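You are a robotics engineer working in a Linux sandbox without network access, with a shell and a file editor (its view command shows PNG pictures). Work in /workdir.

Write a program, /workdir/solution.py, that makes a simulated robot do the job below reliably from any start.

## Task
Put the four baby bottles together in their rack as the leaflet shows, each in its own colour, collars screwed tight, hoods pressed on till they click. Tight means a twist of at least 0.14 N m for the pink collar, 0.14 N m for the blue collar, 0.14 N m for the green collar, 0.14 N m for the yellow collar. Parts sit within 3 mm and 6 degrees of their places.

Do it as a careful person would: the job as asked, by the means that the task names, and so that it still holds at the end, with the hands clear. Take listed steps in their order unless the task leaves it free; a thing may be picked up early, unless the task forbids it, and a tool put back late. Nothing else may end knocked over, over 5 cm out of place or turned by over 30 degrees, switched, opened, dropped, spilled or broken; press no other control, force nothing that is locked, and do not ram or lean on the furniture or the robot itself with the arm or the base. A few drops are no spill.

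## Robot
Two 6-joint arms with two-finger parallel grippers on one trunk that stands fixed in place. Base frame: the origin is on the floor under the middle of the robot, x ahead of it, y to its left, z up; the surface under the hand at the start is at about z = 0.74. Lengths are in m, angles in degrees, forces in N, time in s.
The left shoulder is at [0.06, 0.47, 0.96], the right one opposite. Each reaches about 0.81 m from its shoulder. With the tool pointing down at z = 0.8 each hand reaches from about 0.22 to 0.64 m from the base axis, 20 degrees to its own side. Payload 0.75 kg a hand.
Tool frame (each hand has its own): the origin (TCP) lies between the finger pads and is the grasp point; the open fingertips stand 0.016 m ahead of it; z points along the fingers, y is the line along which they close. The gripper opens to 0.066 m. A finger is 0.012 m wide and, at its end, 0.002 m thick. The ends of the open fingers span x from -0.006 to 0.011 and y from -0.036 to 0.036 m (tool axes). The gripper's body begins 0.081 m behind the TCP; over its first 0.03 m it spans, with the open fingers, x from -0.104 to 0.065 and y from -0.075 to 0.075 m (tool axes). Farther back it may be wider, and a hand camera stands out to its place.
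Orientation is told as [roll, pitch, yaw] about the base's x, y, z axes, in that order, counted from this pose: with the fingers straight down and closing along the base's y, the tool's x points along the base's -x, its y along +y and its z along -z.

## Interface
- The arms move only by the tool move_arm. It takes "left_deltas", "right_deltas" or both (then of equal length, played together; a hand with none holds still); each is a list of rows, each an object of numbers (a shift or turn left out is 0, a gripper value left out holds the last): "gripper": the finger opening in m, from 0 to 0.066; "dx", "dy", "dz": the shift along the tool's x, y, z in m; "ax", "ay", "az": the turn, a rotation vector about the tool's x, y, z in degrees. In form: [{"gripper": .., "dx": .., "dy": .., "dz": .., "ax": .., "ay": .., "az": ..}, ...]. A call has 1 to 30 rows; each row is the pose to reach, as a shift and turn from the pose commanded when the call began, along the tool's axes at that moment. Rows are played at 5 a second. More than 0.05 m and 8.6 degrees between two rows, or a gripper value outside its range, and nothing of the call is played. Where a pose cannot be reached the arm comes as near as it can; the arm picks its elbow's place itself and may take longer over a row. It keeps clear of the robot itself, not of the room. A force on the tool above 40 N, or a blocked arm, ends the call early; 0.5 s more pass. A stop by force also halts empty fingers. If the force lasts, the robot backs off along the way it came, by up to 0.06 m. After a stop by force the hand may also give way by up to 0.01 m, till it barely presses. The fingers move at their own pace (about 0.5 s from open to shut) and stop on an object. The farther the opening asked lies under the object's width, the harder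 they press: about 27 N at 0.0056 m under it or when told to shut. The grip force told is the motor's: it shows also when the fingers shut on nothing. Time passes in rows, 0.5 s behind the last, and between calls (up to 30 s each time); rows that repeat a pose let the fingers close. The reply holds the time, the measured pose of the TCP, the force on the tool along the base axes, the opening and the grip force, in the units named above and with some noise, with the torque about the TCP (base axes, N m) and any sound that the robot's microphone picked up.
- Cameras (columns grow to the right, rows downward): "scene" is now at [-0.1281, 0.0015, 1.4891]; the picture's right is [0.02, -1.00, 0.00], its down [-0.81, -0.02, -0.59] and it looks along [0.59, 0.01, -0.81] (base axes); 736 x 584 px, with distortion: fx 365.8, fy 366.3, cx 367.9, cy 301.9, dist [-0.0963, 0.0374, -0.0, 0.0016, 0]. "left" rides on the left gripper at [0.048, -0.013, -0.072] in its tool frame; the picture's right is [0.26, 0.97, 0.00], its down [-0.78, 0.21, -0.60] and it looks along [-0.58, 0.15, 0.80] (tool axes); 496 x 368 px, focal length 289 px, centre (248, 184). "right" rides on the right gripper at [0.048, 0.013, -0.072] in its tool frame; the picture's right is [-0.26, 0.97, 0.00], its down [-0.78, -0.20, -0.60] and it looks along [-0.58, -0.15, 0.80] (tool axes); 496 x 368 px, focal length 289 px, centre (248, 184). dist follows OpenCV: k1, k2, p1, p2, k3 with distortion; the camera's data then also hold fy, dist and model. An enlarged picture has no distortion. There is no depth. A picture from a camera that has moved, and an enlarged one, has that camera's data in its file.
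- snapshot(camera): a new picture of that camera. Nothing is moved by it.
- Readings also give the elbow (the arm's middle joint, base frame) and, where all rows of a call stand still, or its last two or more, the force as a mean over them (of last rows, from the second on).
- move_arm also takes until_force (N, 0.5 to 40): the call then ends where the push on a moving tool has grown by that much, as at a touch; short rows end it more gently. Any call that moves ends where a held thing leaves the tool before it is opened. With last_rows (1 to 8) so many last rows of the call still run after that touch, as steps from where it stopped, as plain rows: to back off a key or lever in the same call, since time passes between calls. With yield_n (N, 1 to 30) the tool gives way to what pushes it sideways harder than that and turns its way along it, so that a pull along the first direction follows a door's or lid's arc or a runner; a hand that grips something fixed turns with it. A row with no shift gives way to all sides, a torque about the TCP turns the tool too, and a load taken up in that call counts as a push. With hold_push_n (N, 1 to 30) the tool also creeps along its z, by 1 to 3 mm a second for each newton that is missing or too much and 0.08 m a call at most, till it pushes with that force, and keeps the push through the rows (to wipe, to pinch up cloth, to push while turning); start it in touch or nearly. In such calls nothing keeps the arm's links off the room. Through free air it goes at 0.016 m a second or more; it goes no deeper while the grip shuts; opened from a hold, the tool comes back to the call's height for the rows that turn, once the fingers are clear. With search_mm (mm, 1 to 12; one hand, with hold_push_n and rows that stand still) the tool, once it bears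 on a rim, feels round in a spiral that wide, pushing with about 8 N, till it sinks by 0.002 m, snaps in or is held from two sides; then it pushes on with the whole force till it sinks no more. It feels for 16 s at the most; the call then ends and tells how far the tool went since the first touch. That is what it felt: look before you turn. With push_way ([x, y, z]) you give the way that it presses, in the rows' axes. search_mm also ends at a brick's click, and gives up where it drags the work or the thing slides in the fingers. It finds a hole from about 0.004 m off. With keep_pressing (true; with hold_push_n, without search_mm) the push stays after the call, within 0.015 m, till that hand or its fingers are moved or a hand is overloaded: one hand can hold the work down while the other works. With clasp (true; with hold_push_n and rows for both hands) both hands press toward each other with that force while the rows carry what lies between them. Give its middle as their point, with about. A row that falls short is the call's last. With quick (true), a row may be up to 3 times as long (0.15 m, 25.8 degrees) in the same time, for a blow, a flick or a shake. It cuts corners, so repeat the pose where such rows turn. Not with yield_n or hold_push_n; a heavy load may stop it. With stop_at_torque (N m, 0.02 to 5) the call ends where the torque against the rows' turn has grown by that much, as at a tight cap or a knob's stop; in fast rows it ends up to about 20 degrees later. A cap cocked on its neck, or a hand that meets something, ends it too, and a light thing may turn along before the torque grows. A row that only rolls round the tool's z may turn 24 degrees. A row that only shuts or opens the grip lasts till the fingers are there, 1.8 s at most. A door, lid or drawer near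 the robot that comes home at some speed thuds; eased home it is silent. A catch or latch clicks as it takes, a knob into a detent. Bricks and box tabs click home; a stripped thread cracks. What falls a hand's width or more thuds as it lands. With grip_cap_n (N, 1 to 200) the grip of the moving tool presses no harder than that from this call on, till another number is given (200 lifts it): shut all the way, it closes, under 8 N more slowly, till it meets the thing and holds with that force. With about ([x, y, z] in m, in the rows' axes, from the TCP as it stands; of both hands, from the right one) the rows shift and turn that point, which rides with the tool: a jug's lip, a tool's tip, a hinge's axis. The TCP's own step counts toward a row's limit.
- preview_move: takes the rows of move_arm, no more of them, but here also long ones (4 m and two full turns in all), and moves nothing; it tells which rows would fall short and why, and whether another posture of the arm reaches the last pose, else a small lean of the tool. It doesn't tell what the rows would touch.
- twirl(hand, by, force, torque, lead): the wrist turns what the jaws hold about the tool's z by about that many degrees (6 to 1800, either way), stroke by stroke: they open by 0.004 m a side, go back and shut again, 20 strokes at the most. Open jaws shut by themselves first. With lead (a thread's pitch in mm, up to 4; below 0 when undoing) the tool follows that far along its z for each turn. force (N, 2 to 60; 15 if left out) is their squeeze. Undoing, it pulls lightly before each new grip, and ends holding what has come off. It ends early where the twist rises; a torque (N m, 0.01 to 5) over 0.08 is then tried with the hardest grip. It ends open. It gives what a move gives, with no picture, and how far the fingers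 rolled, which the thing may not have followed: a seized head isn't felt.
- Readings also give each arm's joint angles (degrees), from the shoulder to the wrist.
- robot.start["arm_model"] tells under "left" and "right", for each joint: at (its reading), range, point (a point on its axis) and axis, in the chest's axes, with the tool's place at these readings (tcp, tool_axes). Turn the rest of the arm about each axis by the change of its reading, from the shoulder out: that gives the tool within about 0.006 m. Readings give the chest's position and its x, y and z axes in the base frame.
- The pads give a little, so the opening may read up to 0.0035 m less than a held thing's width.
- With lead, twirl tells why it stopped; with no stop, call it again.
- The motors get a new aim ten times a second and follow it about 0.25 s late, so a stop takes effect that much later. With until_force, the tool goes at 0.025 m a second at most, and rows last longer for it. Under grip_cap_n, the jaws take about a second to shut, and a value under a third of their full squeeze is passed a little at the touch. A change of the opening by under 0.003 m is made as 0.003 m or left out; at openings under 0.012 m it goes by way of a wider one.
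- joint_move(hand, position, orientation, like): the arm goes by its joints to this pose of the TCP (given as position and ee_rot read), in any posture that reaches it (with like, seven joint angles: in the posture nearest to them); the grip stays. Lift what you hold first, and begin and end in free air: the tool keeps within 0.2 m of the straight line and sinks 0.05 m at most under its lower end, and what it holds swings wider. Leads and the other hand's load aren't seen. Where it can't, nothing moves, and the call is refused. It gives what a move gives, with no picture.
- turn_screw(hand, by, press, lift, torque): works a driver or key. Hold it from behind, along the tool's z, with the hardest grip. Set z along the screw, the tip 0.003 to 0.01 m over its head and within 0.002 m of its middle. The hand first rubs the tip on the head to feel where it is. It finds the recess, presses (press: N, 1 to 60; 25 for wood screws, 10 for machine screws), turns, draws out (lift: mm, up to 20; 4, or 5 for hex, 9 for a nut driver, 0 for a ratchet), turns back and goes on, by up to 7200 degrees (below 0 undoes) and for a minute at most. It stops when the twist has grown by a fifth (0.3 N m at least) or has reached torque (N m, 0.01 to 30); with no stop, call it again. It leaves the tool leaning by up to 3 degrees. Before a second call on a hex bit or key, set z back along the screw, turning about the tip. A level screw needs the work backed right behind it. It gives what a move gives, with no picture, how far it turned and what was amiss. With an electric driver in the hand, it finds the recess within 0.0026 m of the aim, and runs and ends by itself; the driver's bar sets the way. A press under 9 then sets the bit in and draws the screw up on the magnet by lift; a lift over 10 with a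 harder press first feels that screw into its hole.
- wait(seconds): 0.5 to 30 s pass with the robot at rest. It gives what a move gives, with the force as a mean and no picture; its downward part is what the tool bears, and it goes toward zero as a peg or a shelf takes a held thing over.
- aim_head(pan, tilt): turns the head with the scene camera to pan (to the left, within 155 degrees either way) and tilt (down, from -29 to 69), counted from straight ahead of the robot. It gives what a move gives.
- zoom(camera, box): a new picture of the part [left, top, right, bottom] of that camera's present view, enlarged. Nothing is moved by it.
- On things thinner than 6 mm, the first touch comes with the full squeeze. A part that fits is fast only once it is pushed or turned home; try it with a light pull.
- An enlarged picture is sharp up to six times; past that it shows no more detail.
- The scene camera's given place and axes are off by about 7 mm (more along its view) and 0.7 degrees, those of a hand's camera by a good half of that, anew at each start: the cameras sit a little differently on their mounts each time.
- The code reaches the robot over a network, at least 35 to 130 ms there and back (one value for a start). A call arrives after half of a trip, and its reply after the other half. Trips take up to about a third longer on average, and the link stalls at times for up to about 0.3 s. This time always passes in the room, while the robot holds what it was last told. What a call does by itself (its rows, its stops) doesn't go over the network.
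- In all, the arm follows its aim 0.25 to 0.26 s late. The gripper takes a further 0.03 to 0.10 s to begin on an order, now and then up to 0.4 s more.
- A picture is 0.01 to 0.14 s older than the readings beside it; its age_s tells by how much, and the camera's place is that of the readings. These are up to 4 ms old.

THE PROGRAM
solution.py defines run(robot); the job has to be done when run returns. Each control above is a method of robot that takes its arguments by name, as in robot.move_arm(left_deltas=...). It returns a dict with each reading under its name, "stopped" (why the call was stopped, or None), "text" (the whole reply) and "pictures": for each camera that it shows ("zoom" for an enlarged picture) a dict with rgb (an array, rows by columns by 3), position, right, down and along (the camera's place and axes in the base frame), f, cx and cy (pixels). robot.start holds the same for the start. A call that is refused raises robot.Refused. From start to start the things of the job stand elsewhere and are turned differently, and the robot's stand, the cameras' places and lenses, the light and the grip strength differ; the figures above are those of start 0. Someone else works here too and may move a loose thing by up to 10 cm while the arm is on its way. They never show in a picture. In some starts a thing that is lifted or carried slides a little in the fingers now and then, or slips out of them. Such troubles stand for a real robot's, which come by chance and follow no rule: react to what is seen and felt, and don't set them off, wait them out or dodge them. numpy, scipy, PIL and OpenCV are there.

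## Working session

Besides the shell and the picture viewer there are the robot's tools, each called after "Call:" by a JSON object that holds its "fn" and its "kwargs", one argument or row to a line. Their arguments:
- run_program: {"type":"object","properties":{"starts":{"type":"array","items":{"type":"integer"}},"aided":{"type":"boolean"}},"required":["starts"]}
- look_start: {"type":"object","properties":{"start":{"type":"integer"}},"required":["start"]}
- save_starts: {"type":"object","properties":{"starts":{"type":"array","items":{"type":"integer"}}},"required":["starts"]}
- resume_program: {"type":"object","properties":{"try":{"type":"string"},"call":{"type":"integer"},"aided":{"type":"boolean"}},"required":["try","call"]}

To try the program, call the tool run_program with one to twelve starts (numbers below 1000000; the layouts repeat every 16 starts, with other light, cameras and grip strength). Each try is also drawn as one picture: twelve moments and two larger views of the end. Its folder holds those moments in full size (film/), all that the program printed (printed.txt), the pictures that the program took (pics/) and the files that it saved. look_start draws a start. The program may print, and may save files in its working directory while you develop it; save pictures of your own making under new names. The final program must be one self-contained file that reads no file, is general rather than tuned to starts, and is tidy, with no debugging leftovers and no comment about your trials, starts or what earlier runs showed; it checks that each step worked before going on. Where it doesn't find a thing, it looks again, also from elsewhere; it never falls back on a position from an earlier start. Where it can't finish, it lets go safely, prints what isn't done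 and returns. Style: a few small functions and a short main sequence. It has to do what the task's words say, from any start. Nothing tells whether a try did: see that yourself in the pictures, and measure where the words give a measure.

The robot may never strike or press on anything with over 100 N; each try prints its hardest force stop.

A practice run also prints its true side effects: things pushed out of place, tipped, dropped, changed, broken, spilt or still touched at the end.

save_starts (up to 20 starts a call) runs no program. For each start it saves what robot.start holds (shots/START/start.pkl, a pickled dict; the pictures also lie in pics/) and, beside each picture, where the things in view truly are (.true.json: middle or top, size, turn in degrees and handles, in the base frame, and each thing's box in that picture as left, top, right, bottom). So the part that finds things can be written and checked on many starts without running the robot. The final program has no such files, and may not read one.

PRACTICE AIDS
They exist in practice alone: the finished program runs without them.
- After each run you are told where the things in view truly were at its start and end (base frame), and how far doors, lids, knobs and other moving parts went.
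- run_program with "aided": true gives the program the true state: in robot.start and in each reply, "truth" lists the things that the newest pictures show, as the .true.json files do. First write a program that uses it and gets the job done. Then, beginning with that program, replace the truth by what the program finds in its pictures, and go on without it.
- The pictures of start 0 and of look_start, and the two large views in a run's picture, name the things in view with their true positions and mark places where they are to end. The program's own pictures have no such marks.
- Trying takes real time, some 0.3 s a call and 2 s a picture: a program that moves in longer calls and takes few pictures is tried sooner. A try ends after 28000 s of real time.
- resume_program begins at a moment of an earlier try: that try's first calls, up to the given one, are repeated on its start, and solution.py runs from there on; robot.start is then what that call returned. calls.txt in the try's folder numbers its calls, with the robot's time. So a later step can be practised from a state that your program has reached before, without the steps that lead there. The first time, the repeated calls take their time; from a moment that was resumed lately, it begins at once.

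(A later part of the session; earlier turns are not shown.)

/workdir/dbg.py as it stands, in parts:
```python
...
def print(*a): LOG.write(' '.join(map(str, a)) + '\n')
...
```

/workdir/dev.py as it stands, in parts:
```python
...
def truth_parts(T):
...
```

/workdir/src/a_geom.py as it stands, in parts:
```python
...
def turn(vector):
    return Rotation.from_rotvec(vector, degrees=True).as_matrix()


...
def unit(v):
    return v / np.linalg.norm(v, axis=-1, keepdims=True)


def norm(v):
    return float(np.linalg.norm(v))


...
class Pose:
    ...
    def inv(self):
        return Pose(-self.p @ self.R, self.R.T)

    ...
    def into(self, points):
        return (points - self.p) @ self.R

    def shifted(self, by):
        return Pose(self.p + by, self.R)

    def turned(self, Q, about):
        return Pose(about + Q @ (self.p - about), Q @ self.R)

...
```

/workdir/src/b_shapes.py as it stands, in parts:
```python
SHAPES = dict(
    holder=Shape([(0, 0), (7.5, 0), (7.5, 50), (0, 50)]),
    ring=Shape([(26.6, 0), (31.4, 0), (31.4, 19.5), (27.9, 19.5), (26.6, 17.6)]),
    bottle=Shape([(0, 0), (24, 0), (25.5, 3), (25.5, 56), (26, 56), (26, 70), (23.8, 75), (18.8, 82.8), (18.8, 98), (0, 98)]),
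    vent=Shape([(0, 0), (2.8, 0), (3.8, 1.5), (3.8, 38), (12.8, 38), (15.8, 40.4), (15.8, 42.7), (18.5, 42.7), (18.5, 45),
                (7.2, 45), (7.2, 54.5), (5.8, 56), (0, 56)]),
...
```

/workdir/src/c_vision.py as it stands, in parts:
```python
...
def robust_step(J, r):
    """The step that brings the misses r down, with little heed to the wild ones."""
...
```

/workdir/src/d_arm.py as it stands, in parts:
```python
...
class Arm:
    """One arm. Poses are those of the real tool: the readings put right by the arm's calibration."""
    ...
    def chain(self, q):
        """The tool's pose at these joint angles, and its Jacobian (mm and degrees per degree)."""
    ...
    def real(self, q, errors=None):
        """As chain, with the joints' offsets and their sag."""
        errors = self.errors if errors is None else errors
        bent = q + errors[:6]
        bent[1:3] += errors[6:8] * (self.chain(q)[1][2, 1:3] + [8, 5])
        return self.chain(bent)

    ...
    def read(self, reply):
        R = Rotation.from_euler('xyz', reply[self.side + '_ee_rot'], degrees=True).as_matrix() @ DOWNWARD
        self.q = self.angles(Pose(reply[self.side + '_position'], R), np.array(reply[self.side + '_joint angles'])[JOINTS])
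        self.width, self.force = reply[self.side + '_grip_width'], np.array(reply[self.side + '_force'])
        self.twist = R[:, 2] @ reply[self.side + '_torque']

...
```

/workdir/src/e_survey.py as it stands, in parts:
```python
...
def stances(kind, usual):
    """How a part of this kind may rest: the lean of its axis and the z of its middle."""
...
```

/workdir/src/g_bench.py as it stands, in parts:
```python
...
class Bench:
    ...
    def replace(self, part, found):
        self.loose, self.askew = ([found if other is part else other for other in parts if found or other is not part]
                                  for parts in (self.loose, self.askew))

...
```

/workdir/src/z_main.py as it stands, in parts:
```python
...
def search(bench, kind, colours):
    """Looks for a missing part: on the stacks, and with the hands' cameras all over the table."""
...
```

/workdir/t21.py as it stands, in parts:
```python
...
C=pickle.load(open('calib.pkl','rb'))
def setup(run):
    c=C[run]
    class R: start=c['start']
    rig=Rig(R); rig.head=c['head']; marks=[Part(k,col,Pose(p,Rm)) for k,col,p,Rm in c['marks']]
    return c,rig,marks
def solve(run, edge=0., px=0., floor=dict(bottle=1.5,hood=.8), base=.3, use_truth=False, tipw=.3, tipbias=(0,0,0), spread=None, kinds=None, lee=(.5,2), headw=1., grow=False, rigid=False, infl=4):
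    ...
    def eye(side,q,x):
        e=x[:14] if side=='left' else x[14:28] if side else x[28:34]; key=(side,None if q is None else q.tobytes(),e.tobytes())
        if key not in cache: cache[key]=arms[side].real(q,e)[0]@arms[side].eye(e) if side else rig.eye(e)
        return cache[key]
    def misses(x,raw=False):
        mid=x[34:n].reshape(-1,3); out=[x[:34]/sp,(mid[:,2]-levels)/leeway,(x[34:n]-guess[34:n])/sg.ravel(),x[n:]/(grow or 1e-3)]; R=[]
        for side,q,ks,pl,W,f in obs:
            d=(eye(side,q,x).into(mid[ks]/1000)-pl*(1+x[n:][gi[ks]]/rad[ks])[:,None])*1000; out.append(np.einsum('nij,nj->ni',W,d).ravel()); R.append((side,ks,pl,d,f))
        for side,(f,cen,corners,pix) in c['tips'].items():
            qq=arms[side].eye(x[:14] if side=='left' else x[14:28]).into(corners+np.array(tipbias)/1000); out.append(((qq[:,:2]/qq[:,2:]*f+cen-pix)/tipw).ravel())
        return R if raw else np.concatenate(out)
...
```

```bash
cd /workdir && cat > t22.py <<'E'
from t21 import *
def score(name,**kw):
    A=[];Z=[];S=[];line=''
    for run in C:
        x,marks,R,errs,tip,g=solve(run,**kw); E=np.array([e[3] for e in errs]); A.append(np.sqrt((E[:,:2]**2).sum(1).mean())); Z.append(np.sqrt((E[:,2]**2).mean())); S.append(np.sqrt(E[:,:2].var(0).sum()))
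    print(f'{name:28s} xy',np.round(A,1),f'{np.mean(A):.2f} spread',np.round(S,1),f'{np.mean(S):.2f} z {np.mean(Z):.2f}',flush=True); return g
if __name__=='__main__':
  score('base')
  score('edge .3',edge=.3)
  score('edge .6',edge=.6)
  print(score('grow',grow=.5))
  print(score('edge .3 grow',edge=.3,grow=.5))
  score('edge .3 grow notip',edge=.3,grow=.5,tipw=30)
  score('edge .3 grow tip1',edge=.3,grow=.5,tipw=1.5)
  score('edge .3 grow tipbias',edge=.3,grow=.5,tipbias=(0,0,-.7),tipw=.7)
  score('edge .3 grow head.5',edge=.3,grow=.5,headw=.4,tipw=1.5)
  score('edge .3 grow lee',edge=.3,grow=.5,lee=(.3,1.),tipw=1.5)
  score('truth',edge=.3,grow=.5,use_truth=True,tipw=1.5)
E
time python3 t22.py
```

```text
base                         xy [2.8 8.8 2.  7.8 3.9 4.6 8.2 7.9] 5.75 spread [2.4 3.5 1.7 3.3 1.8 2.2 2.6 3.2] 2.57 z 2.11
edge .3                      xy [2.4 7.6 1.5 7.1 2.6 3.9 6.5 7.3] 4.87 spread [2.2 2.7 1.3 3.5 1.5 2.  1.9 3.5] 2.33 z 1.93
edge .6                      xy [2.5 6.7 1.5 6.9 2.3 3.7 5.5 7.2] 4.54 spread [2.2 2.3 1.3 3.7 1.6 2.1 1.6 3.7] 2.31 z 1.87
grow                         xy [2.8 4.6 1.7 7.1 2.3 3.5 4.  7.5] 4.20 spread [2.3 1.4 1.3 4.2 1.5 2.2 1.5 4.1] 2.31 z 1.99
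{'bottle': np.float64(-0.21), 'collar': np.float64(-0.36), 'hood': np.float64(-0.57), 'ring': np.float64(-0.24), 'teat': np.float64(-0.11)}
edge .3 grow                 xy [2.8 5.2 1.7 6.9 2.4 3.6 4.4 7.3] 4.30 spread [2.3 1.6 1.4 4.  1.6 2.3 1.6 4. ] 2.35 z 1.92
{'bottle': np.float64(-0.12), 'collar': np.float64(-0.4), 'hood': np.float64(-0.6), 'ring': np.float64(-0.26), 'teat': np.float64(-0.17)}
edge .3 grow notip           xy [2.8 4.  2.  7.9 2.4 3.  3.6 8.5] 4.27 spread [2.2 1.3 1.3 4.8 1.4 1.9 1.5 4.7] 2.41 z 1.90
edge .3 grow tip1            xy [2.8 4.5 1.8 7.1 2.3 3.3 3.8 7.5] 4.14 spread [2.2 1.5 1.4 4.2 1.5 2.  1.6 4.2] 2.33 z 1.91
edge .3 grow tipbias         xy [2.8 4.5 1.7 6.7 2.4 3.3 4.  7.2] 4.08 spread [2.2 1.4 1.3 4.  1.5 2.1 1.5 4. ] 2.25 z 1.90
edge .3 grow head.5          xy [2.9 4.6 1.9 7.  2.4 3.3 3.9 7.6] 4.18 spread [2.2 1.5 1.3 4.2 1.5 2.1 1.5 4.2] 2.33 z 1.92
edge .3 grow lee             xy [3.1 4.4 1.9 7.  2.3 3.8 3.6 7.4] 4.19 spread [2.4 1.6 1.4 4.1 1.6 2.7 1.5 4.1] 2.42 z 1.93
truth                        xy [2.1 2.1 1.2 2.9 1.8 2.2 1.8 3.1] 2.16 spread [1.8 1.7 1.2 2.6 1.8 1.7 1.5 2.7] 1.88 z 1.92
real	0m33.340s
user	1m5.271s
sys	0m0.166s
```

```bash
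cd /workdir && cat > t23.py <<'E'
from t21 import *
for run in ('019_start13','019_start5'):
  for ut in (True,False):
    x,marks,R,errs,tip,g=solve(run,edge=.3,grow=.5,tipw=1.5,use_truth=ut)
    print(run,ut,'\n L',x[:14],'\n R',x[14:28],'\n H',x[28:34],tip,g)
    if ut:
      for (side,ks,pl,d,f) in R:
        rays=unit(pl); lat=d-rays*(d*rays).sum(1)[:,None]; print('   view',side,len(ks),np.linalg.norm(lat,axis=1).round(1))
      for e,t in list(zip(errs,C[run]['tests']))[::2]: print('   ',e[0],e[2],t[5],t[1].round(0),e[3])
E
python3 t23.py
```

```text
019_start13 True 
 L [-1.3  -0.47  0.19  2.18  0.99  4.05 -0.12 -0.13 -0.48  2.65  4.94 -0.03 -0.76 -0.09] 
 R [ 0.11 -1.4   1.23  2.36 -1.94 -0.38 -0.07  0.04 -1.5   0.96  3.27 -0.1  -0.11  0.1 ] 
 H [-0.6  -1.45  1.26 -0.07 -0.95  0.48] [ 0.58  0.61 -0.11  0.18 -0.29  0.32  3.02  1.45] {'bottle': np.float64(-0.06), 'collar': np.float64(-0.38), 'hood': np.float64(-0.51), 'ring': np.float64(-0.23), 'teat': np.float64(-0.14)}
   view None 12 [0.2 0.2 0.1 0.1 0.5 0.2 0.2 0.3 0.2 0.3 0.1 0.1]
   view None 10 [0.3 0.  0.9 0.6 0.4 0.5 0.5 0.3 0.2 0.6]
   view None 8 [0.2 0.2 0.3 0.3 0.6 0.2 0.  0.1]
   view left 3 [0.6 0.3 2.6]
   view left 3 [0.2 0.3 1.1]
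   view left 6 [0.4 0.2 0.5 0.9 0.4 1.1]
   view left 6 [0.3 0.4 1.  0.7 0.3 0.7]
   view left 11 [0.8 0.6 0.3 0.5 1.  0.7 0.4 1.1 0.5 0.6 0.6]
   view left 5 [0.2 1.1 1.3 1.1 0.6]
   view left 6 [2.4 1.7 0.3 0.9 1.3 2.3]
   view left 3 [1.5 1.7 0.8]
   view right 10 [0.2 0.5 0.3 0.2 2.4 1.2 0.7 1.  0.5 0.3]
   view right 7 [0.2 0.3 0.6 0.5 1.1 0.6 0.1]
   view right 4 [1.1 0.7 0.7 1.2]
   view right 7 [0.2 0.6 0.8 1.1 1.1 0.7 0.4]
   view right 7 [0.5 0.2 0.2 0.8 1.5 0.2 0.6]
   view right 5 [0.5 0.3 0.1 0.2 0.2]
   view right 7 [0.3 1.5 0.6 0.8 0.6 0.5 1.1]
   view right 4 [0.4 0.3 0.6 0.9]
    left bottle examine [  4.   9. 117.  -3.  43.  -2.] [-2.1   2.53  2.47]
    left bottle seat [ 59.  17. 101.  -0.  52.  -8.] [-0.4  -2.22 -0.64]
    left bottle last [15. 23. 97. -2. 49. -6.] [-2.33  2.56  1.61]
    left bottle seat [67. 42. 58. -4. 76. 52.] [-0.09 -1.67 -0.71]
    left bottle last [ 10.  -8. 140.  -6.  32.   7.] [-1.46  0.7   3.32]
    left bottle examine [ 27.  27.  95. -13.  51.  58.] [-0.69  0.99  1.35]
    left bottle last [23. 23. 96. -4. 50.  3.] [-1.46  1.83  1.39]
    right vent examine [ 14.  20. 109.  -1.  44.  -1.] [0.14 5.24 0.95]
    right vent seat [60. 25. 85. -2. 63.  1.] [ 0.53 -1.32 -2.75]
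    right vent last [28. 38. 78. -2. 56. -1.] [0.82 4.59 0.81]
    right vent examine [ 33.  21. 107.  -3.  40.   6.] [ 0.24  2.22 -0.18]
    right vent seat [65. 38. 64. -3. 66.  6.] [ 1.04 -0.23 -3.29]
    right vent last [37. 35. 88. -9. 30. 14.] [0.25 4.04 0.13]
    right teat examine [ 27.   6. 129.  -1.  37.  -2.] [-1.17  0.9   0.94]
    right teat seat [60. 23. 83. -2. 66.  1.] [-0.59 -0.57 -0.57]
    right teat last [ 46.  27. 104.  -2.  36.   2.] [ 0.28 -0.79  1.34]
    right teat examine [ 11.   5. 132.   0.  30.  -4.] [-0.68  4.44  2.61]
    right teat seat [65. 37. 61. -3. 70.  7.] [ 0.4   0.13 -1.39]
    right teat last [ 56.  11. 140. -77.  15. 100.] [-0.11 -4.21 -0.15]
    right collar examine [39. 28. 94. -0. 50. -6.] [ 0.53  2.24 -0.65]
    right collar seat [53. 36. 68. -3. 68.  9.] [ 0.82  2.03 -2.26]
    right collar last [ 41.  11. 147. -91.  12. 114.] [-1.27 -1.63  0.05]
    left hood examine [ -6.  -4. 143.  -4.  31.   5.] [0.89 2.78 2.67]
    left hood seat [52. 22. 83. -4. 64.  2.] [ 1.9  -1.9  -3.03]
019_start13 False 
 L [-1.66 -1.22  1.3   2.21  0.71  4.4  -0.16 -0.04 -0.66  2.51  5.52 -0.08 -0.71 -0.1 ] 
 R [ 0.39 -0.55 -0.07  2.19 -1.59 -0.77 -0.02 -0.01 -1.7   1.24  2.81 -0.07 -0.04  0.1 ] 
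 H [ 1.32  0.57  2.63  0.09 -1.46 -0.06] [ 0.15  1.04  0.7   0.82 -0.63 -0.41  1.89  0.88] {'bottle': np.float64(-0.08), 'collar': np.float64(-0.38), 'hood': np.float64(-0.56), 'ring': np.float64(-0.25), 'teat': np.float64(-0.14)}
019_start5 True 
 L [-2.3  -0.45 -0.15  6.39  1.38 -0.16 -0.03  0.04  6.07  5.31  1.87 -0.02  0.19 -0.05] 
 R [ 1.57  0.26 -0.21 -3.99 -0.74  0.11 -0.02  0.01  0.27  0.11 -5.1  -0.2  -0.05 -0.03] 
 H [  1.27   0.05 -21.2    0.53  -0.31  -0.17] [ 0.69  0.21 -1.25 -0.56 -1.13 -0.06 -1.46 -0.25] {'bottle': np.float64(-0.03), 'collar': np.float64(-0.49), 'hood': np.float64(-0.42), 'ring': np.float64(-0.21), 'teat': np.float64(-0.05)}
   view None 15 [0.2 0.2 0.1 0.1 0.5 0.4 0.2 0.3 0.  0.  0.2 0.2 0.1 0.1 0.1]
   view None 10 [0.1 0.1 0.4 0.4 0.4 0.2 0.5 0.3 0.1 0.2]
   view None 8 [0.1 0.1 0.1 0.  0.3 0.2 0.  0.1]
   view left 9 [0.4 0.6 0.6 0.7 0.7 0.  0.5 0.2 0.2]
   view left 5 [0.2 0.1 0.1 0.5 1.6]
   view left 8 [0.6 1.1 2.1 1.4 2.2 3.6 0.4 0.4]
   view left 8 [0.  0.3 0.3 0.3 0.4 1.2 0.8 0.8]
   view left 12 [0.8 0.6 0.8 1.5 0.8 0.2 0.3 0.4 1.2 0.2 0.2 0.5]
   view left 8 [0.9 1.2 1.1 1.1 1.9 0.2 1.2 0.6]
   view left 6 [0.1 1.7 1.6 1.4 1.5 0.5]
   view left 8 [0.7 0.6 0.7 1.3 1.2 0.2 1.6 0.8]
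   view right 12 [0.4 0.2 0.4 0.1 1.4 0.4 1.4 0.4 0.2 0.3 0.2 0.2]
   view right 7 [0.3 0.5 0.  0.5 1.6 0.7 0.2]
   view right 5 [0.2 0.4 0.9 1.1 0.2]
   view right 7 [0.1 0.1 0.1 0.2 0.4 0.3 0.1]
   view right 5 [0.3 0.1 0.9 0.4 0.3]
   view right 8 [0.2 0.2 0.2 0.2 0.2 0.5 0.2 0.2]
   view right 9 [0.3 0.1 0.6 0.7 0.9 0.2 0.4 0.1 0.1]
   view right 6 [0.2 0.1 0.1 0.4 0.  0.3]
    left bottle examine [18. 31. 85. -6. 39. -0.] [-2.16 -0.63  2.27]
    left bottle seat [ 55.  29.  84.   0.  40. -11.] [ 0.03 -0.82 -1.18]
    left bottle last [ 10.  45.  60. -10.  49.  10.] [-3.01 -0.35  3.38]
    left bottle examine [ 27.  33.  85. -15.  33.  16.] [-1.85  0.28  2.1 ]
    left bottle seat [ 45.  19. 102.  -4.  27.  -4.] [-0.83 -0.75 -1.77]
    left bottle last [ 16.  20. 111.  -4.  14.  -3.] [-2.38 -0.29  2.09]
    left bottle seat [ 68.  50.  51. -41.  69.  80.] [ 0.43 -1.52 -1.92]
    right vent last [11. 50. 57. -1. 55. 15.] [ 1.95  0.54 -4.13]
    left vent seat [44. 28. 83. -2. 42. -5.] [ 0.13 -2.03 -2.51]
019_start5 False 
 L [-2.32 -0.83  0.38  6.4   1.21  0.05 -0.06  0.04  5.53  5.41  2.44  0.01  0.28 -0.05] 
 R [ 1.67  0.38 -0.33 -3.99 -0.8  -0.03 -0.   -0.01  0.32 -0.06 -4.87 -0.23 -0.05 -0.03] 
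 H [  2.72   1.47 -20.77   0.57  -0.47  -0.29] [-0.12 -0.27 -0.47 -0.59 -0.98  0.36 -0.95  0.07] {'bottle': np.float64(-0.14), 'collar': np.float64(-0.48), 'hood': np.float64(-0.44), 'ring': np.float64(-0.25), 'teat': np.float64(-0.04)}
```

```bash
cd /workdir && cat > t24.py <<'E'
from t21 import *
from scipy.optimize import least_squares
SZ=dict(bottle=-.1,collar=-.42,hood=-.48,ring=-.22,teat=-.1,vent=0)
def model(arm,q,e,ext):
    q2=q+e[:6]; J=arm.chain(q)[1]; q2[1:3]+=e[6:8]*(J[2,1:3]+[8,5]); k=14; B=Pose([0,0,0]); piv=arm.pivots.copy(); tool=arm.tool
    if 'gain' in ext: q2=q2+e[k:k+6]*(q-[40,25,85,0,50,0])/100; k+=6
    if 'gain0' in ext: q2[0]+=e[k]*(q[0]-40)/100; k+=1
    if 'sq' in ext: q2=q2+e[k:k+6]*((q-[40,25,85,0,50,0])/50)**2; k+=6
    if 'sagw' in ext: q2[3:5]+=e[k:k+2]*J[2,3:5]; k+=2
    if 'bt' in ext: B=Pose(e[k:k+3]/1000); k+=3
    if 'br' in ext: B=B@Pose([0,0,0]).turned(turn(np.r_[e[k:k+2],0]),arm.shoulder); k+=2
    P=B@arm.chain(q2)[0]
    if 'len' in ext:
        el=np.array([np.cross(J[3:,i],J[:3,i]) for i in (1,2,4)]); d=unit(np.array([el[0]-el[1],el[1]-el[2]])); P=P.shifted(e[k:k+2]@d/1000); k+=2
    return P@arm.eye(e[:14])
SP=dict(gain=[2]*6,gain0=[2],sq=[.5]*6,sagw=[.3]*2,bt=[5]*3,br=[.5]*2,len=[3]*2)
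def study(run,side,ext):
    c,rig,marks=setup(run); arm=getattr(rig,side); obs=[]
    TP=truth_parts(c['truth'])
    for s,q,f,found in c['seen']:
        if s==side:
            o=[(pl*(1+SZ[marks[k].kind]/marks[k].shape.radius/1000),min(TP,key=lambda t:norm(t.middle-marks[k].middle)).middle,marks[k]) for k,pl,cov,sh in found]
            o=[a for a in o if norm(a[1]-a[2].middle)<.015]
            if o: obs.append((q,np.array([a[0] for a in o]),np.array([a[1] for a in o])))
    n0=len(obs)
    for s,q,pl,T,kind,tag in c['tests']:
        if s==side: obs.append((q,pl[None]*(1+SZ[kind]/SHAPES[kind].radius/1000),T[None]))
    sp=np.r_[Arm.SPREAD,sum((SP[k] for k in SP if k in ext),[])]
    def res(e):
        out=[e/sp]
        for q,pl,T in obs:
            d=(model(arm,q,e,ext).into(T)-pl)*1000; ray=unit(pl); a=(d*ray).sum(1); out.append(((d-ray*a[:,None])/.6+ray*(a/(1+np.linalg.norm(pl,axis=1)*10))[:,None]).ravel())
        return np.concatenate(out)
    x=np.zeros(len(sp))
    for _ in range(4):
        r=res(x); x=x+robust_step(np.array([res(x+.01*e)-r for e in np.eye(len(x))]).T/.01,r)
    r=res(x); return np.sum(np.sqrt(1+(r/1.5)**2)-1)*2*1.5**2,len(r)-len(x),x
if __name__=='__main__':
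  exts=[(),('gain',),('gain0',),('bt',),('br',),('len',),('sagw',),('bt','br'),('gain','sq'),('bt','br','len'),('gain','bt','br','len')]
  print(exts)
  for run in ('019_start13','018_start13','019_start5','019_start12','018_start0','018_start10'):
    for side in ('left','right'):
        o=[study(run,side,e) for e in exts]; print(run,side,o[0][1],[round(a[0]) for a in o],'\n    gain',o[1][2][14:],'bt br',o[7][2][14:],flush=True)
E
time python3 t24.py
```

```text
[(), ('gain',), ('gain0',), ('bt',), ('br',), ('len',), ('sagw',), ('bt', 'br'), ('gain', 'sq'), ('bt', 'br', 'len'), ('gain', 'bt', 'br', 'len')]
019_start13 left 156 [249, 203, 216, 137, 209, 230, 244, 127, 177, 127, 123] 
    gain [-0.56  0.12 -0.63 -1.57 -1.65 -0.15] bt br [ 5.68  3.02 -2.12 -0.47 -0.22]
019_start13 right 216 [429, 328, 373, 166, 265, 409, 427, 139, 275, 134, 128] 
    gain [ 0.95  1.2  -0.58  0.8  -0.72  0.32] bt br [-9.17 -2.84 -2.25  0.18  0.48]
018_start13 left 138 [239, 207, 225, 154, 216, 225, 239, 149, 197, 149, 146] 
    gain [-0.47 -0.54 -0.83 -0.05 -0.86 -0.2 ] bt br [ 6.57  2.9   0.02 -0.35 -0.26]
018_start13 right 177 [280, 183, 211, 108, 178, 264, 280, 91, 158, 90, 84] 
    gain [ 1.08  0.7  -0.85 -0.37 -1.3   0.22] bt br [-8.82 -3.12 -2.52  0.07  0.55]
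019_start5 left 186 [273, 263, 269, 236, 236, 256, 272, 107, 255, 105, 102] 
    gain [-0.13 -0.24 -0.54 -0.13 -0.41  0.08] bt br [ 3.48  6.66 -1.08 -0.81  0.09]
019_start5 right 126 [73, 70, 72, 53, 73, 71, 73, 45, 64, 43, 40] 
    gain [ 0.15  0.29  0.21  0.38 -0.06 -0.02] bt br [-3.54  2.97  2.69 -0.25 -0.19]
019_start12 left 198 [146, 136, 144, 143, 122, 144, 144, 105, 127, 103, 93] 
    gain [-0.12  0.29  0.5   0.03  0.69 -0.07] bt br [ 2.16  1.71  0.37 -0.22  0.41]
019_start12 right 198 [90, 85, 90, 80, 81, 88, 85, 75, 79, 75, 71] 
    gain [-0.01  0.07 -0.11 -0.73 -0.07  0.08] bt br [-0.06 -1.68 -0.01  0.23 -0.44]
018_start0 left 150 [100, 82, 90, 78, 68, 100, 99, 65, 77, 63, 59] 
    gain [ 0.28 -0.09  0.24 -1.31  0.1   0.18] bt br [-1.2   0.5  -0.75 -0.18  0.28]
018_start0 right 210 [155, 140, 150, 139, 106, 141, 155, 82, 135, 82, 81] 
    gain [-0.16  0.15  0.6  -0.27  0.65  0.01] bt br [-0.13  2.81  0.31 -0.31 -0.49]
018_start10 left 174 [169, 130, 135, 122, 127, 167, 169, 114, 127, 110, 108] 
    gain [ 0.57  0.2  -0.12  0.44 -0.2   0.11] bt br [-3.01  1.55  0.73 -0.01  0.31]
018_start10 right 180 [134, 122, 124, 118, 126, 130, 132, 107, 118, 106, 104] 
    gain [0.19 0.41 0.24 0.59 0.4  0.01] bt br [-1.91  1.3   1.95 -0.2  -0.15]
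real	1m13.295s
user	1m12.674s
sys	0m0.107s
```

```bash
cd /workdir
cat > t25.py <<'E'
from t21 import *
SZ=dict(bottle=-.1,collar=-.42,hood=-.48,ring=-.22,teat=-.1,vent=0)
def model(arm,q,e):
    P=arm.real(q,e[:14])[0].turned(turn(np.r_[e[17:19],0]),arm.shoulder).shifted(e[14:17]/1000)
    return P@arm.eye(e[:14])
def solve2(run, edge=.3, floor=dict(bottle=1.5,hood=.8), base=.3, tipw=1., tipbias=(0,0,0), bt=4,br=.4,sag=.05,lee=(.5,2), headw=1., grow=.15, sz=SZ, infl=4, pre=False, drop=()):
    c,rig,marks=setup(run); arms=dict(left=rig.left,right=rig.right); N=19; H=2*N+6
    guess=np.r_[np.zeros(H),np.ravel([m.middle*1000 for m in marks])]
    s1=np.r_[Arm.SPREAD,[bt]*3,[br]*2]; s1[6:8]=sag; sp=np.r_[s1,s1,5,5,12,.5,.5,.5]
    levels=1000*np.array([stances(m.kind,True)[0][1] for m in marks]); leeway=np.array([lee[0] if m.kind=='ring' else lee[1] for m in marks])
    obs=[]
    for n,(side,q,f,found) in enumerate(c['seen']):
        if not found or (side and (n-3)%8 in drop): continue
        W=[]
        for k,place,cov,share in found:
            m=marks[k]; d=norm(place); ray=place/d; e=edge*(2 if m.kind in('bottle','hood') else 1)
            W.append(np.linalg.cholesky(np.linalg.inv(cov*infl+floor.get(m.kind,base)**2*np.eye(3)+np.outer(ray,ray)*(e*d/m.shape.radius)**2)).T*(1 if side else headw))
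        obs.append((side,q,np.array([o[0] for o in found]),np.array([o[1]*(1+sz[marks[o[0]].kind]/marks[o[0]].shape.radius/1000) for o in found]),np.array(W),f))
    groups=sorted({m.kind for m in marks}); gi=np.array([groups.index(m.kind) for m in marks]); rad=np.array([m.shape.radius for m in marks])*1000
    guess=np.r_[guess,np.zeros(len(groups))]; n=H+3*len(marks); cache={}
    def eye(side,q,x):
        e=x[:N] if side=='left' else x[N:2*N] if side else x[2*N:H]; key=(side,None if q is None else q.tobytes(),e.tobytes())
        if key not in cache: cache[key]=model(arms[side],q,e) if side else rig.eye(e)
        return cache[key]
    def misses(x):
        mid=x[H:n].reshape(-1,3); out=[x[:H]/sp,(mid[:,2]-levels)/leeway,(x[H:n]-guess[H:n])/30,x[n:]/(grow or 1e-3)]
        for side,q,ks,pl,W,f in obs:
            d=(eye(side,q,x).into(mid[ks]/1000)-pl*(1+x[n:][gi[ks]]/rad[ks])[:,None])*1000; out.append(np.einsum('nij,nj->ni',W,d).ravel())
        for side,(f,cen,corners,pix) in c['tips'].items():
            qq=arms[side].eye(x[:14] if side=='left' else x[N:N+14]).into(corners+np.array(tipbias)/1000); out.append(((qq[:,:2]/qq[:,2:]*f+cen-pix)/tipw).ravel())
        return np.concatenate(out)
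    x=guess.copy()
    for _ in range(4):
        r=misses(x); x=x+robust_step(np.array([misses(x+.01*e)-r for e in np.eye(len(x))]).T/.01,r)
    T=np.array([t[3] for t in c['tests']]); E=np.array([(eye(side,q,x).out(pl*(1+sz[kind]/SHAPES[kind].radius/1000))-t)*1000 for side,q,pl,t,kind,tag in c['tests']])
    A=np.zeros((2*len(T),3)); A[::2,0]=A[1::2,1]=1; A[::2,2]=-T[:,1]; A[1::2,2]=T[:,0]
    E[:,:2]-=(A@np.linalg.lstsq(A,E[:,:2].ravel(),rcond=None)[0]).reshape(-1,2)
    return x,E,misses(x)[-8:]*tipw
def score(name,**kw):
    o=[solve2(r,**kw) for r in C]; S=[np.sqrt((E[:,:2]**2).sum(1).mean()) for x,E,t in o]; Z=[E[:,2].std() for x,E,t in o]; M=[E[:,2].mean() for x,E,t in o]
    print(f'{name:16s} xy',np.round(S,1),f'{np.mean(S):.2f} zstd',np.round(Z,1),f'{np.mean(Z):.2f} zmean {np.mean(M):.2f} {np.std(M):.2f}',flush=True); return o
if __name__=='__main__':
  score('old',bt=.001,br=.001,grow=0,edge=0,tipw=.3,sz={k:0 for k in SZ})
  o=score('new')
  for x,E,t in o: print('   ',x[6:8],x[25:27],x[14:19],x[33:38],t)
  score('nosag',sag=.001)
  score('nogrow',grow=0)
  score('edge0',edge=0.,grow=0)
  score('edge.15',edge=0.15,grow=0)
  score('tip.3',tipw=.3,grow=0)
  score('notip',tipw=30,grow=0)
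  score('tipbias',tipbias=(0,0,-.7),grow=0)
  score('bottle3',floor=dict(bottle=3,hood=.8),grow=0)
  score('lee',lee=(.3,1),grow=0)
E
time python3 t25.py
```

```text
old              xy [1.3 2.6 1.6 1.8 1.6 2.1 2.5 1.6] 1.88 zstd [2.5 1.6 1.4 1.9 1.8 2.8 1.6 1.8] 1.95 zmean 0.45 0.68
new              xy [1.1 0.9 1.1 1.  1.2 1.4 1.4 0.9] 1.14 zstd [0.9 1.1 1.3 1.  1.3 1.2 1.3 1.2] 1.17 zmean 0.16 0.42
    [-0.03 -0.  ] [ 0.02 -0.03] [ 3.    2.41  1.19 -0.65  0.12] [-0.03 -0.88 -0.04 -0.29 -0.33] [-0.27 -0.14 -0.06 -0.28 -0.87  0.06 -0.89 -0.19]
    [-0.01 -0.01] [-0.02  0.01] [-0.71  0.65  1.73 -0.09  0.08] [ 0.58  1.39  1.65 -0.27 -0.11] [ 0.29  0.03  1.24 -0.89 -1.15 -1.22  1.19  0.34]
    [-0.02  0.  ] [ 0.08 -0.  ] [ 2.27  2.87 -1.85 -0.04  0.14] [-1.17 -1.61  0.91  0.2  -0.61] [ 0.15  0.45  0.39 -0.36 -0.96 -0.75 -0.68  0.13]
    [-0.06 -0.05] [ 0.01 -0.02] [ 1.97  3.85  0.88 -0.5  -0.38] [-2.11 -2.95 -1.2   0.08  0.29] [ 0.92  0.3  -0.15 -0.19 -0.47 -1.3   0.57  0.08]
    [-0.09 -0.02] [ 0.01 -0.03] [ 2.21 -1.26 -0.27 -0.15  0.41] [ 0.9   1.35 -1.14 -0.21 -0.46] [ 0.36  0.41  0.31 -0.47 -0.16 -0.25 -0.45 -0.29]
    [0.04 0.02] [ 0.04 -0.02] [ 2.99  1.91  2.65 -0.61 -0.  ] [-0.08 -1.08  1.34 -0.28 -0.32] [-0.83 -0.2  -1.13 -0.32 -1.1   0.16 -0.68 -0.68]
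    [ 0.   -0.01] [-0.01 -0.  ] [-0.67  0.93  1.52 -0.11  0.16] [ 0.41  1.02  0.43 -0.31 -0.09] [-0.04 -0.09  1.42 -0.87 -1.72 -1.4   0.44  0.54]
    [-0.07 -0.04] [ 0.01 -0.01] [ 2.02  4.26  1.85 -0.37 -0.29] [-2.04 -2.4  -0.88 -0.05  0.33] [ 0.85  0.32 -0.28 -0.2  -0.46 -1.26  0.94 -0.01]
nosag            xy [1.1 0.9 1.1 1.1 1.2 1.4 1.5 1. ] 1.16 zstd [1.  1.1 1.2 1.  1.3 1.4 1.3 1.2] 1.18 zmean 0.13 0.34
nogrow           xy [1.1 0.8 1.  1.1 1.3 1.4 1.4 0.9] 1.14 zstd [0.9 1.1 1.3 1.  1.3 1.3 1.3 1.2] 1.17 zmean -0.03 0.35
edge0            xy [1.1 1.  1.  1.4 1.4 1.5 1.4 1.1] 1.24 zstd [1.  1.2 1.1 1.1 1.4 1.3 1.3 1.2] 1.21 zmean -0.54 0.32
edge.15          xy [1.1 0.9 1.  1.2 1.4 1.4 1.4 1. ] 1.18 zstd [0.9 1.2 1.2 1.1 1.3 1.3 1.3 1.2] 1.19 zmean -0.30 0.32
tip.3            xy [1.1 0.9 1.1 1.1 1.3 1.5 1.4 0.9] 1.16 zstd [0.9 1.1 1.3 1.  1.3 1.3 1.4 1.2] 1.18 zmean -0.02 0.36
notip            xy [1.  0.8 1.1 1.  1.3 1.5 1.4 0.9] 1.12 zstd [0.9 1.2 1.3 1.  1.3 1.2 1.4 1.2] 1.19 zmean -0.03 0.33
tipbias          xy [1.  0.8 1.  1.1 1.3 1.4 1.4 0.9] 1.12 zstd [0.9 1.1 1.2 1.  1.3 1.3 1.4 1.2] 1.17 zmean -0.05 0.34
bottle3          xy [1.  0.9 1.  1.1 1.3 1.4 1.4 1. ] 1.14 zstd [0.9 1.1 1.3 1.  1.3 1.3 1.3 1.2] 1.18 zmean -0.05 0.36
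lee              xy [1.1 0.9 1.  1.1 1.3 1.4 1.4 1. ] 1.14 zstd [0.9 1.2 1.3 1.1 1.3 1.2 1.4 1.2] 1.20 zmean -0.13 0.35
real	0m34.963s
user	1m8.103s
sys	0m0.167s
```

```bash
cd /workdir && python3 - <<'E'
import re,glob
for f in ['runs/018_start0','runs/018_start10','runs/019_start13','runs/019_start12']:
    cur=None
    for l in open(f+'/log.txt'):
        if ' strokes ' in l:
            if cur: print(cur)
            cur=f[5:]+' '+' '.join(l.split()[3:])+': '
        m=re.search(r' turn  (\d+) (\d+) \[.*?\] (\S+) \[(.*?)\]',l)
        if m and cur: cur+=f"{float(m[3])*-100:.0f}({float(m[4].split()[2]):.0f}) "
        m=re.search(r' stroke  (\S+) (\S+)',l)
        if m and cur: cur+=f'|{m[1]},{m[2]}| '
    print(cur)
E
python3 - <<'E'
import sys; sys.argv=['x']
exec(open('/workdir/t25.py').read().split("if __name__")[0].replace('from t21','import os; os.chdir("/workdir"); sys.path.insert(0,"/workdir")\nfrom t21'))
for x,E,t in score('notip',tipw=30,grow=0,sag=.001): print(t)
E
```

```text
018_start0 yellow collar left 0 240: 7(14) 5(14) 6(14) 2(8) 1(9) 3(8) |240,1.8| 9(23) 4(24) 8(24) 4(18) 8(14) 9(18) |480,-0.6| 5(22) 24(21) 19(23) 24(16) 18(15) 19(15) |720,-1.8| 24(23) 25(22) 27(23) |840,-1.7| 
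018_start0 blue collar left 0 240: 7(12) 3(13) 4(19) 8(8) 7(8) 5(8) |240,1.8| 9(23) 6(25) 3(24) 10(13) 6(18) 8(19) |480,-1| 5(24) 28(22) |560,-1.6| 
018_start0 green collar left 0 240: 7(14) 4(13) 4(13) 5(7) 4(8) 6(8) |240,2.5| 5(23) 11(23) 7(24) 6(16) 7(15) 4(16) |480,-0.2| 7(24) 24(23) 25(24) |600,-1| 
018_start0 pink collar left 0 240: 5(13) 7(13) 2(13) 9(7) 7(4) 6(8) |240,2.4| 7(24) 9(23) 11(23) 7(17) 2(14) 8(15) |480,-0.3| 6(24) 22(22) 25(23) |600,-1.2| 
018_start10 green collar right 0 240: 5(15) 5(13) 6(13) 5(-0) 4(10) 3(8) |240,3| 3(23) 6(23) 5(30) 5(18) 2(13) 6(18) |480,0.3| 7(22) 20(31) 16(22) 21(18) 19(17) 24(18) |720,-0.4| 
018_start10 blue collar left 0 240: 1(19) 7(16) 4(18) 0(10) 3(10) 2(9) |240,4| 6(27) 2(25) 6(26) 5(17) 10(18) 4(19) |480,1.4| 7(23) 19(25) 23(26) 22(20) 26(19) |680,0.5| 
018_start10 pink collar right 0 240: 7(16) 2(16) 3(17) 7(7) 6(11) 7(9) |240,3.6| 6(17) 2(18) 7(18) 6(12) 3(8) 6(13) |480,1| 9(24) 22(24) 19(23) 19(17) 17(19) 23(15) |720,0.3| 
019_start13 yellow collar right 0 240: 2(15) 8(18) 3(18) 4(10) 8(8) 8(7) |240,4| 4(17) 1(17) 0(18) 4(13) 3(11) 1(13) |480,1.3| 2(24) 20(24) 22(26) 16(16) 16(20) 14(19) |720,0.5| 20(24) 20(24) 29(26) |840,0.9| 
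019_start13 blue collar right 0 240: 4(16) 4(15) 4(20) 8(2) 7(4) 3(10) |240,5.2| 7(28) 5(25) 7(38) 2(21) 8(16) 7(18) |480,2.8| 4(31) 23(32) 31(31) |600,2.1| 
019_start13 green collar left 0 240: 6(18) 4(18) 6(18) 4(12) 7(9) 1(11) |240,4.8| 9(25) 10(25) 8(26) 3(20) 2(18) 0(20) |480,1.8| 8(26) 19(27) 30(29) |600,0.7| 
019_start13 pink collar left 0 240: 9(16) 7(16) 7(16) 3(8) 9(8) 4(8) |240,3.6| 5(23) 9(24) 11(34) 5(16) 3(17) 9(18) |480,0.8| 14(23) 23(24) 24(26) 21(14) 20(16) 21(13) |720,0.5| 
019_start12 yellow collar right 0 240: 1(16) 5(14) 4(14) 5(5) 1(10) -1(10) |240,3.1| 6(23) 6(22) 6(28) 2(13) 4(15) 2(17) |480,0.3| -1(21) 24(24) 21(23) 18(18) 19(16) 16(15) |720,-0.5| 21(24) 21(24) 29(23) |840,-0.7| 
019_start12 blue collar right 15 80: 5(10) 4(16) |80,5.3| -1(7) -5(14) |160,4.1| 5(12) 3(16) |240,3.8| 2(10) 2(15) |320,2.7| 0(18) 1(24) |400,1.2| 2(21) 3(23) |480,0.4| 9(19) 21(25) |560,-0| 
019_start12 green collar left 0 240: 5(16) 5(16) 6(19) 1(8) 6(12) 4(10) |240,5.6| 6(25) 5(25) 5(26) 4(20) 2(18) 8(21) |480,2.5| 9(23) 19(24) 27(23) |600,2| 
019_start12 pink collar left 15 100: -4(11) -3(15) -2(17) |100,6.5| 1(10) 2(15) 0(15) |200,5.8| 9(12) 12(15) 6(14) |300,4.1| 10(18) -5(22) -6(22) |400,3.5| 4(15) -6(19) 3(18) |500,2.3| 17(20) 16(25) 20(24) |600,1.7| 3(-3) |640,3.4| 24(15) 10(18) 15(20) |740,1.8| -3(-1) 5(-2) 6(-2) |840,11.9| 
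019_start12 pink collar left 15 100: 
019_start12 pink collar left 15 80: 
019_start12 pink collar left 15 80: 
019_start12 pink collar left 15 80: 
019_start12 pink collar left 15 80: 
notip            xy [1.  0.9 1.  1.  1.3 1.4 1.4 0.9] 1.12 zstd [0.9 1.2 1.1 1.  1.3 1.3 1.3 1.2] 1.18 zmean -0.04 0.31
[ 0.92 -2.09 -1.05 -2.59 -1.13 -1.13 -2.3  -1.31]
[ 1.68 -2.    1.32 -3.43 -1.53 -1.65  1.39  0.7 ]
[ 0.84  0.02  0.54 -1.23 -3.77 -0.58 -1.2   0.23]
[ 5.27 -3.83 -1.52 -5.44  0.06 -3.98 -0.22 -1.84]
[ 2.61 -1.16 -0.05 -2.95  0.44 -2.51 -1.59 -2.43]
[-3.12  0.29 -1.09  0.64 -1.78 -0.65 -1.6  -1.87]
[ 1.18 -1.88  1.57 -3.17 -2.57 -2.29 -0.28  0.66]
[ 4.73 -3.58 -1.95 -5.17 -0.21 -3.09  0.87 -1.26]
```

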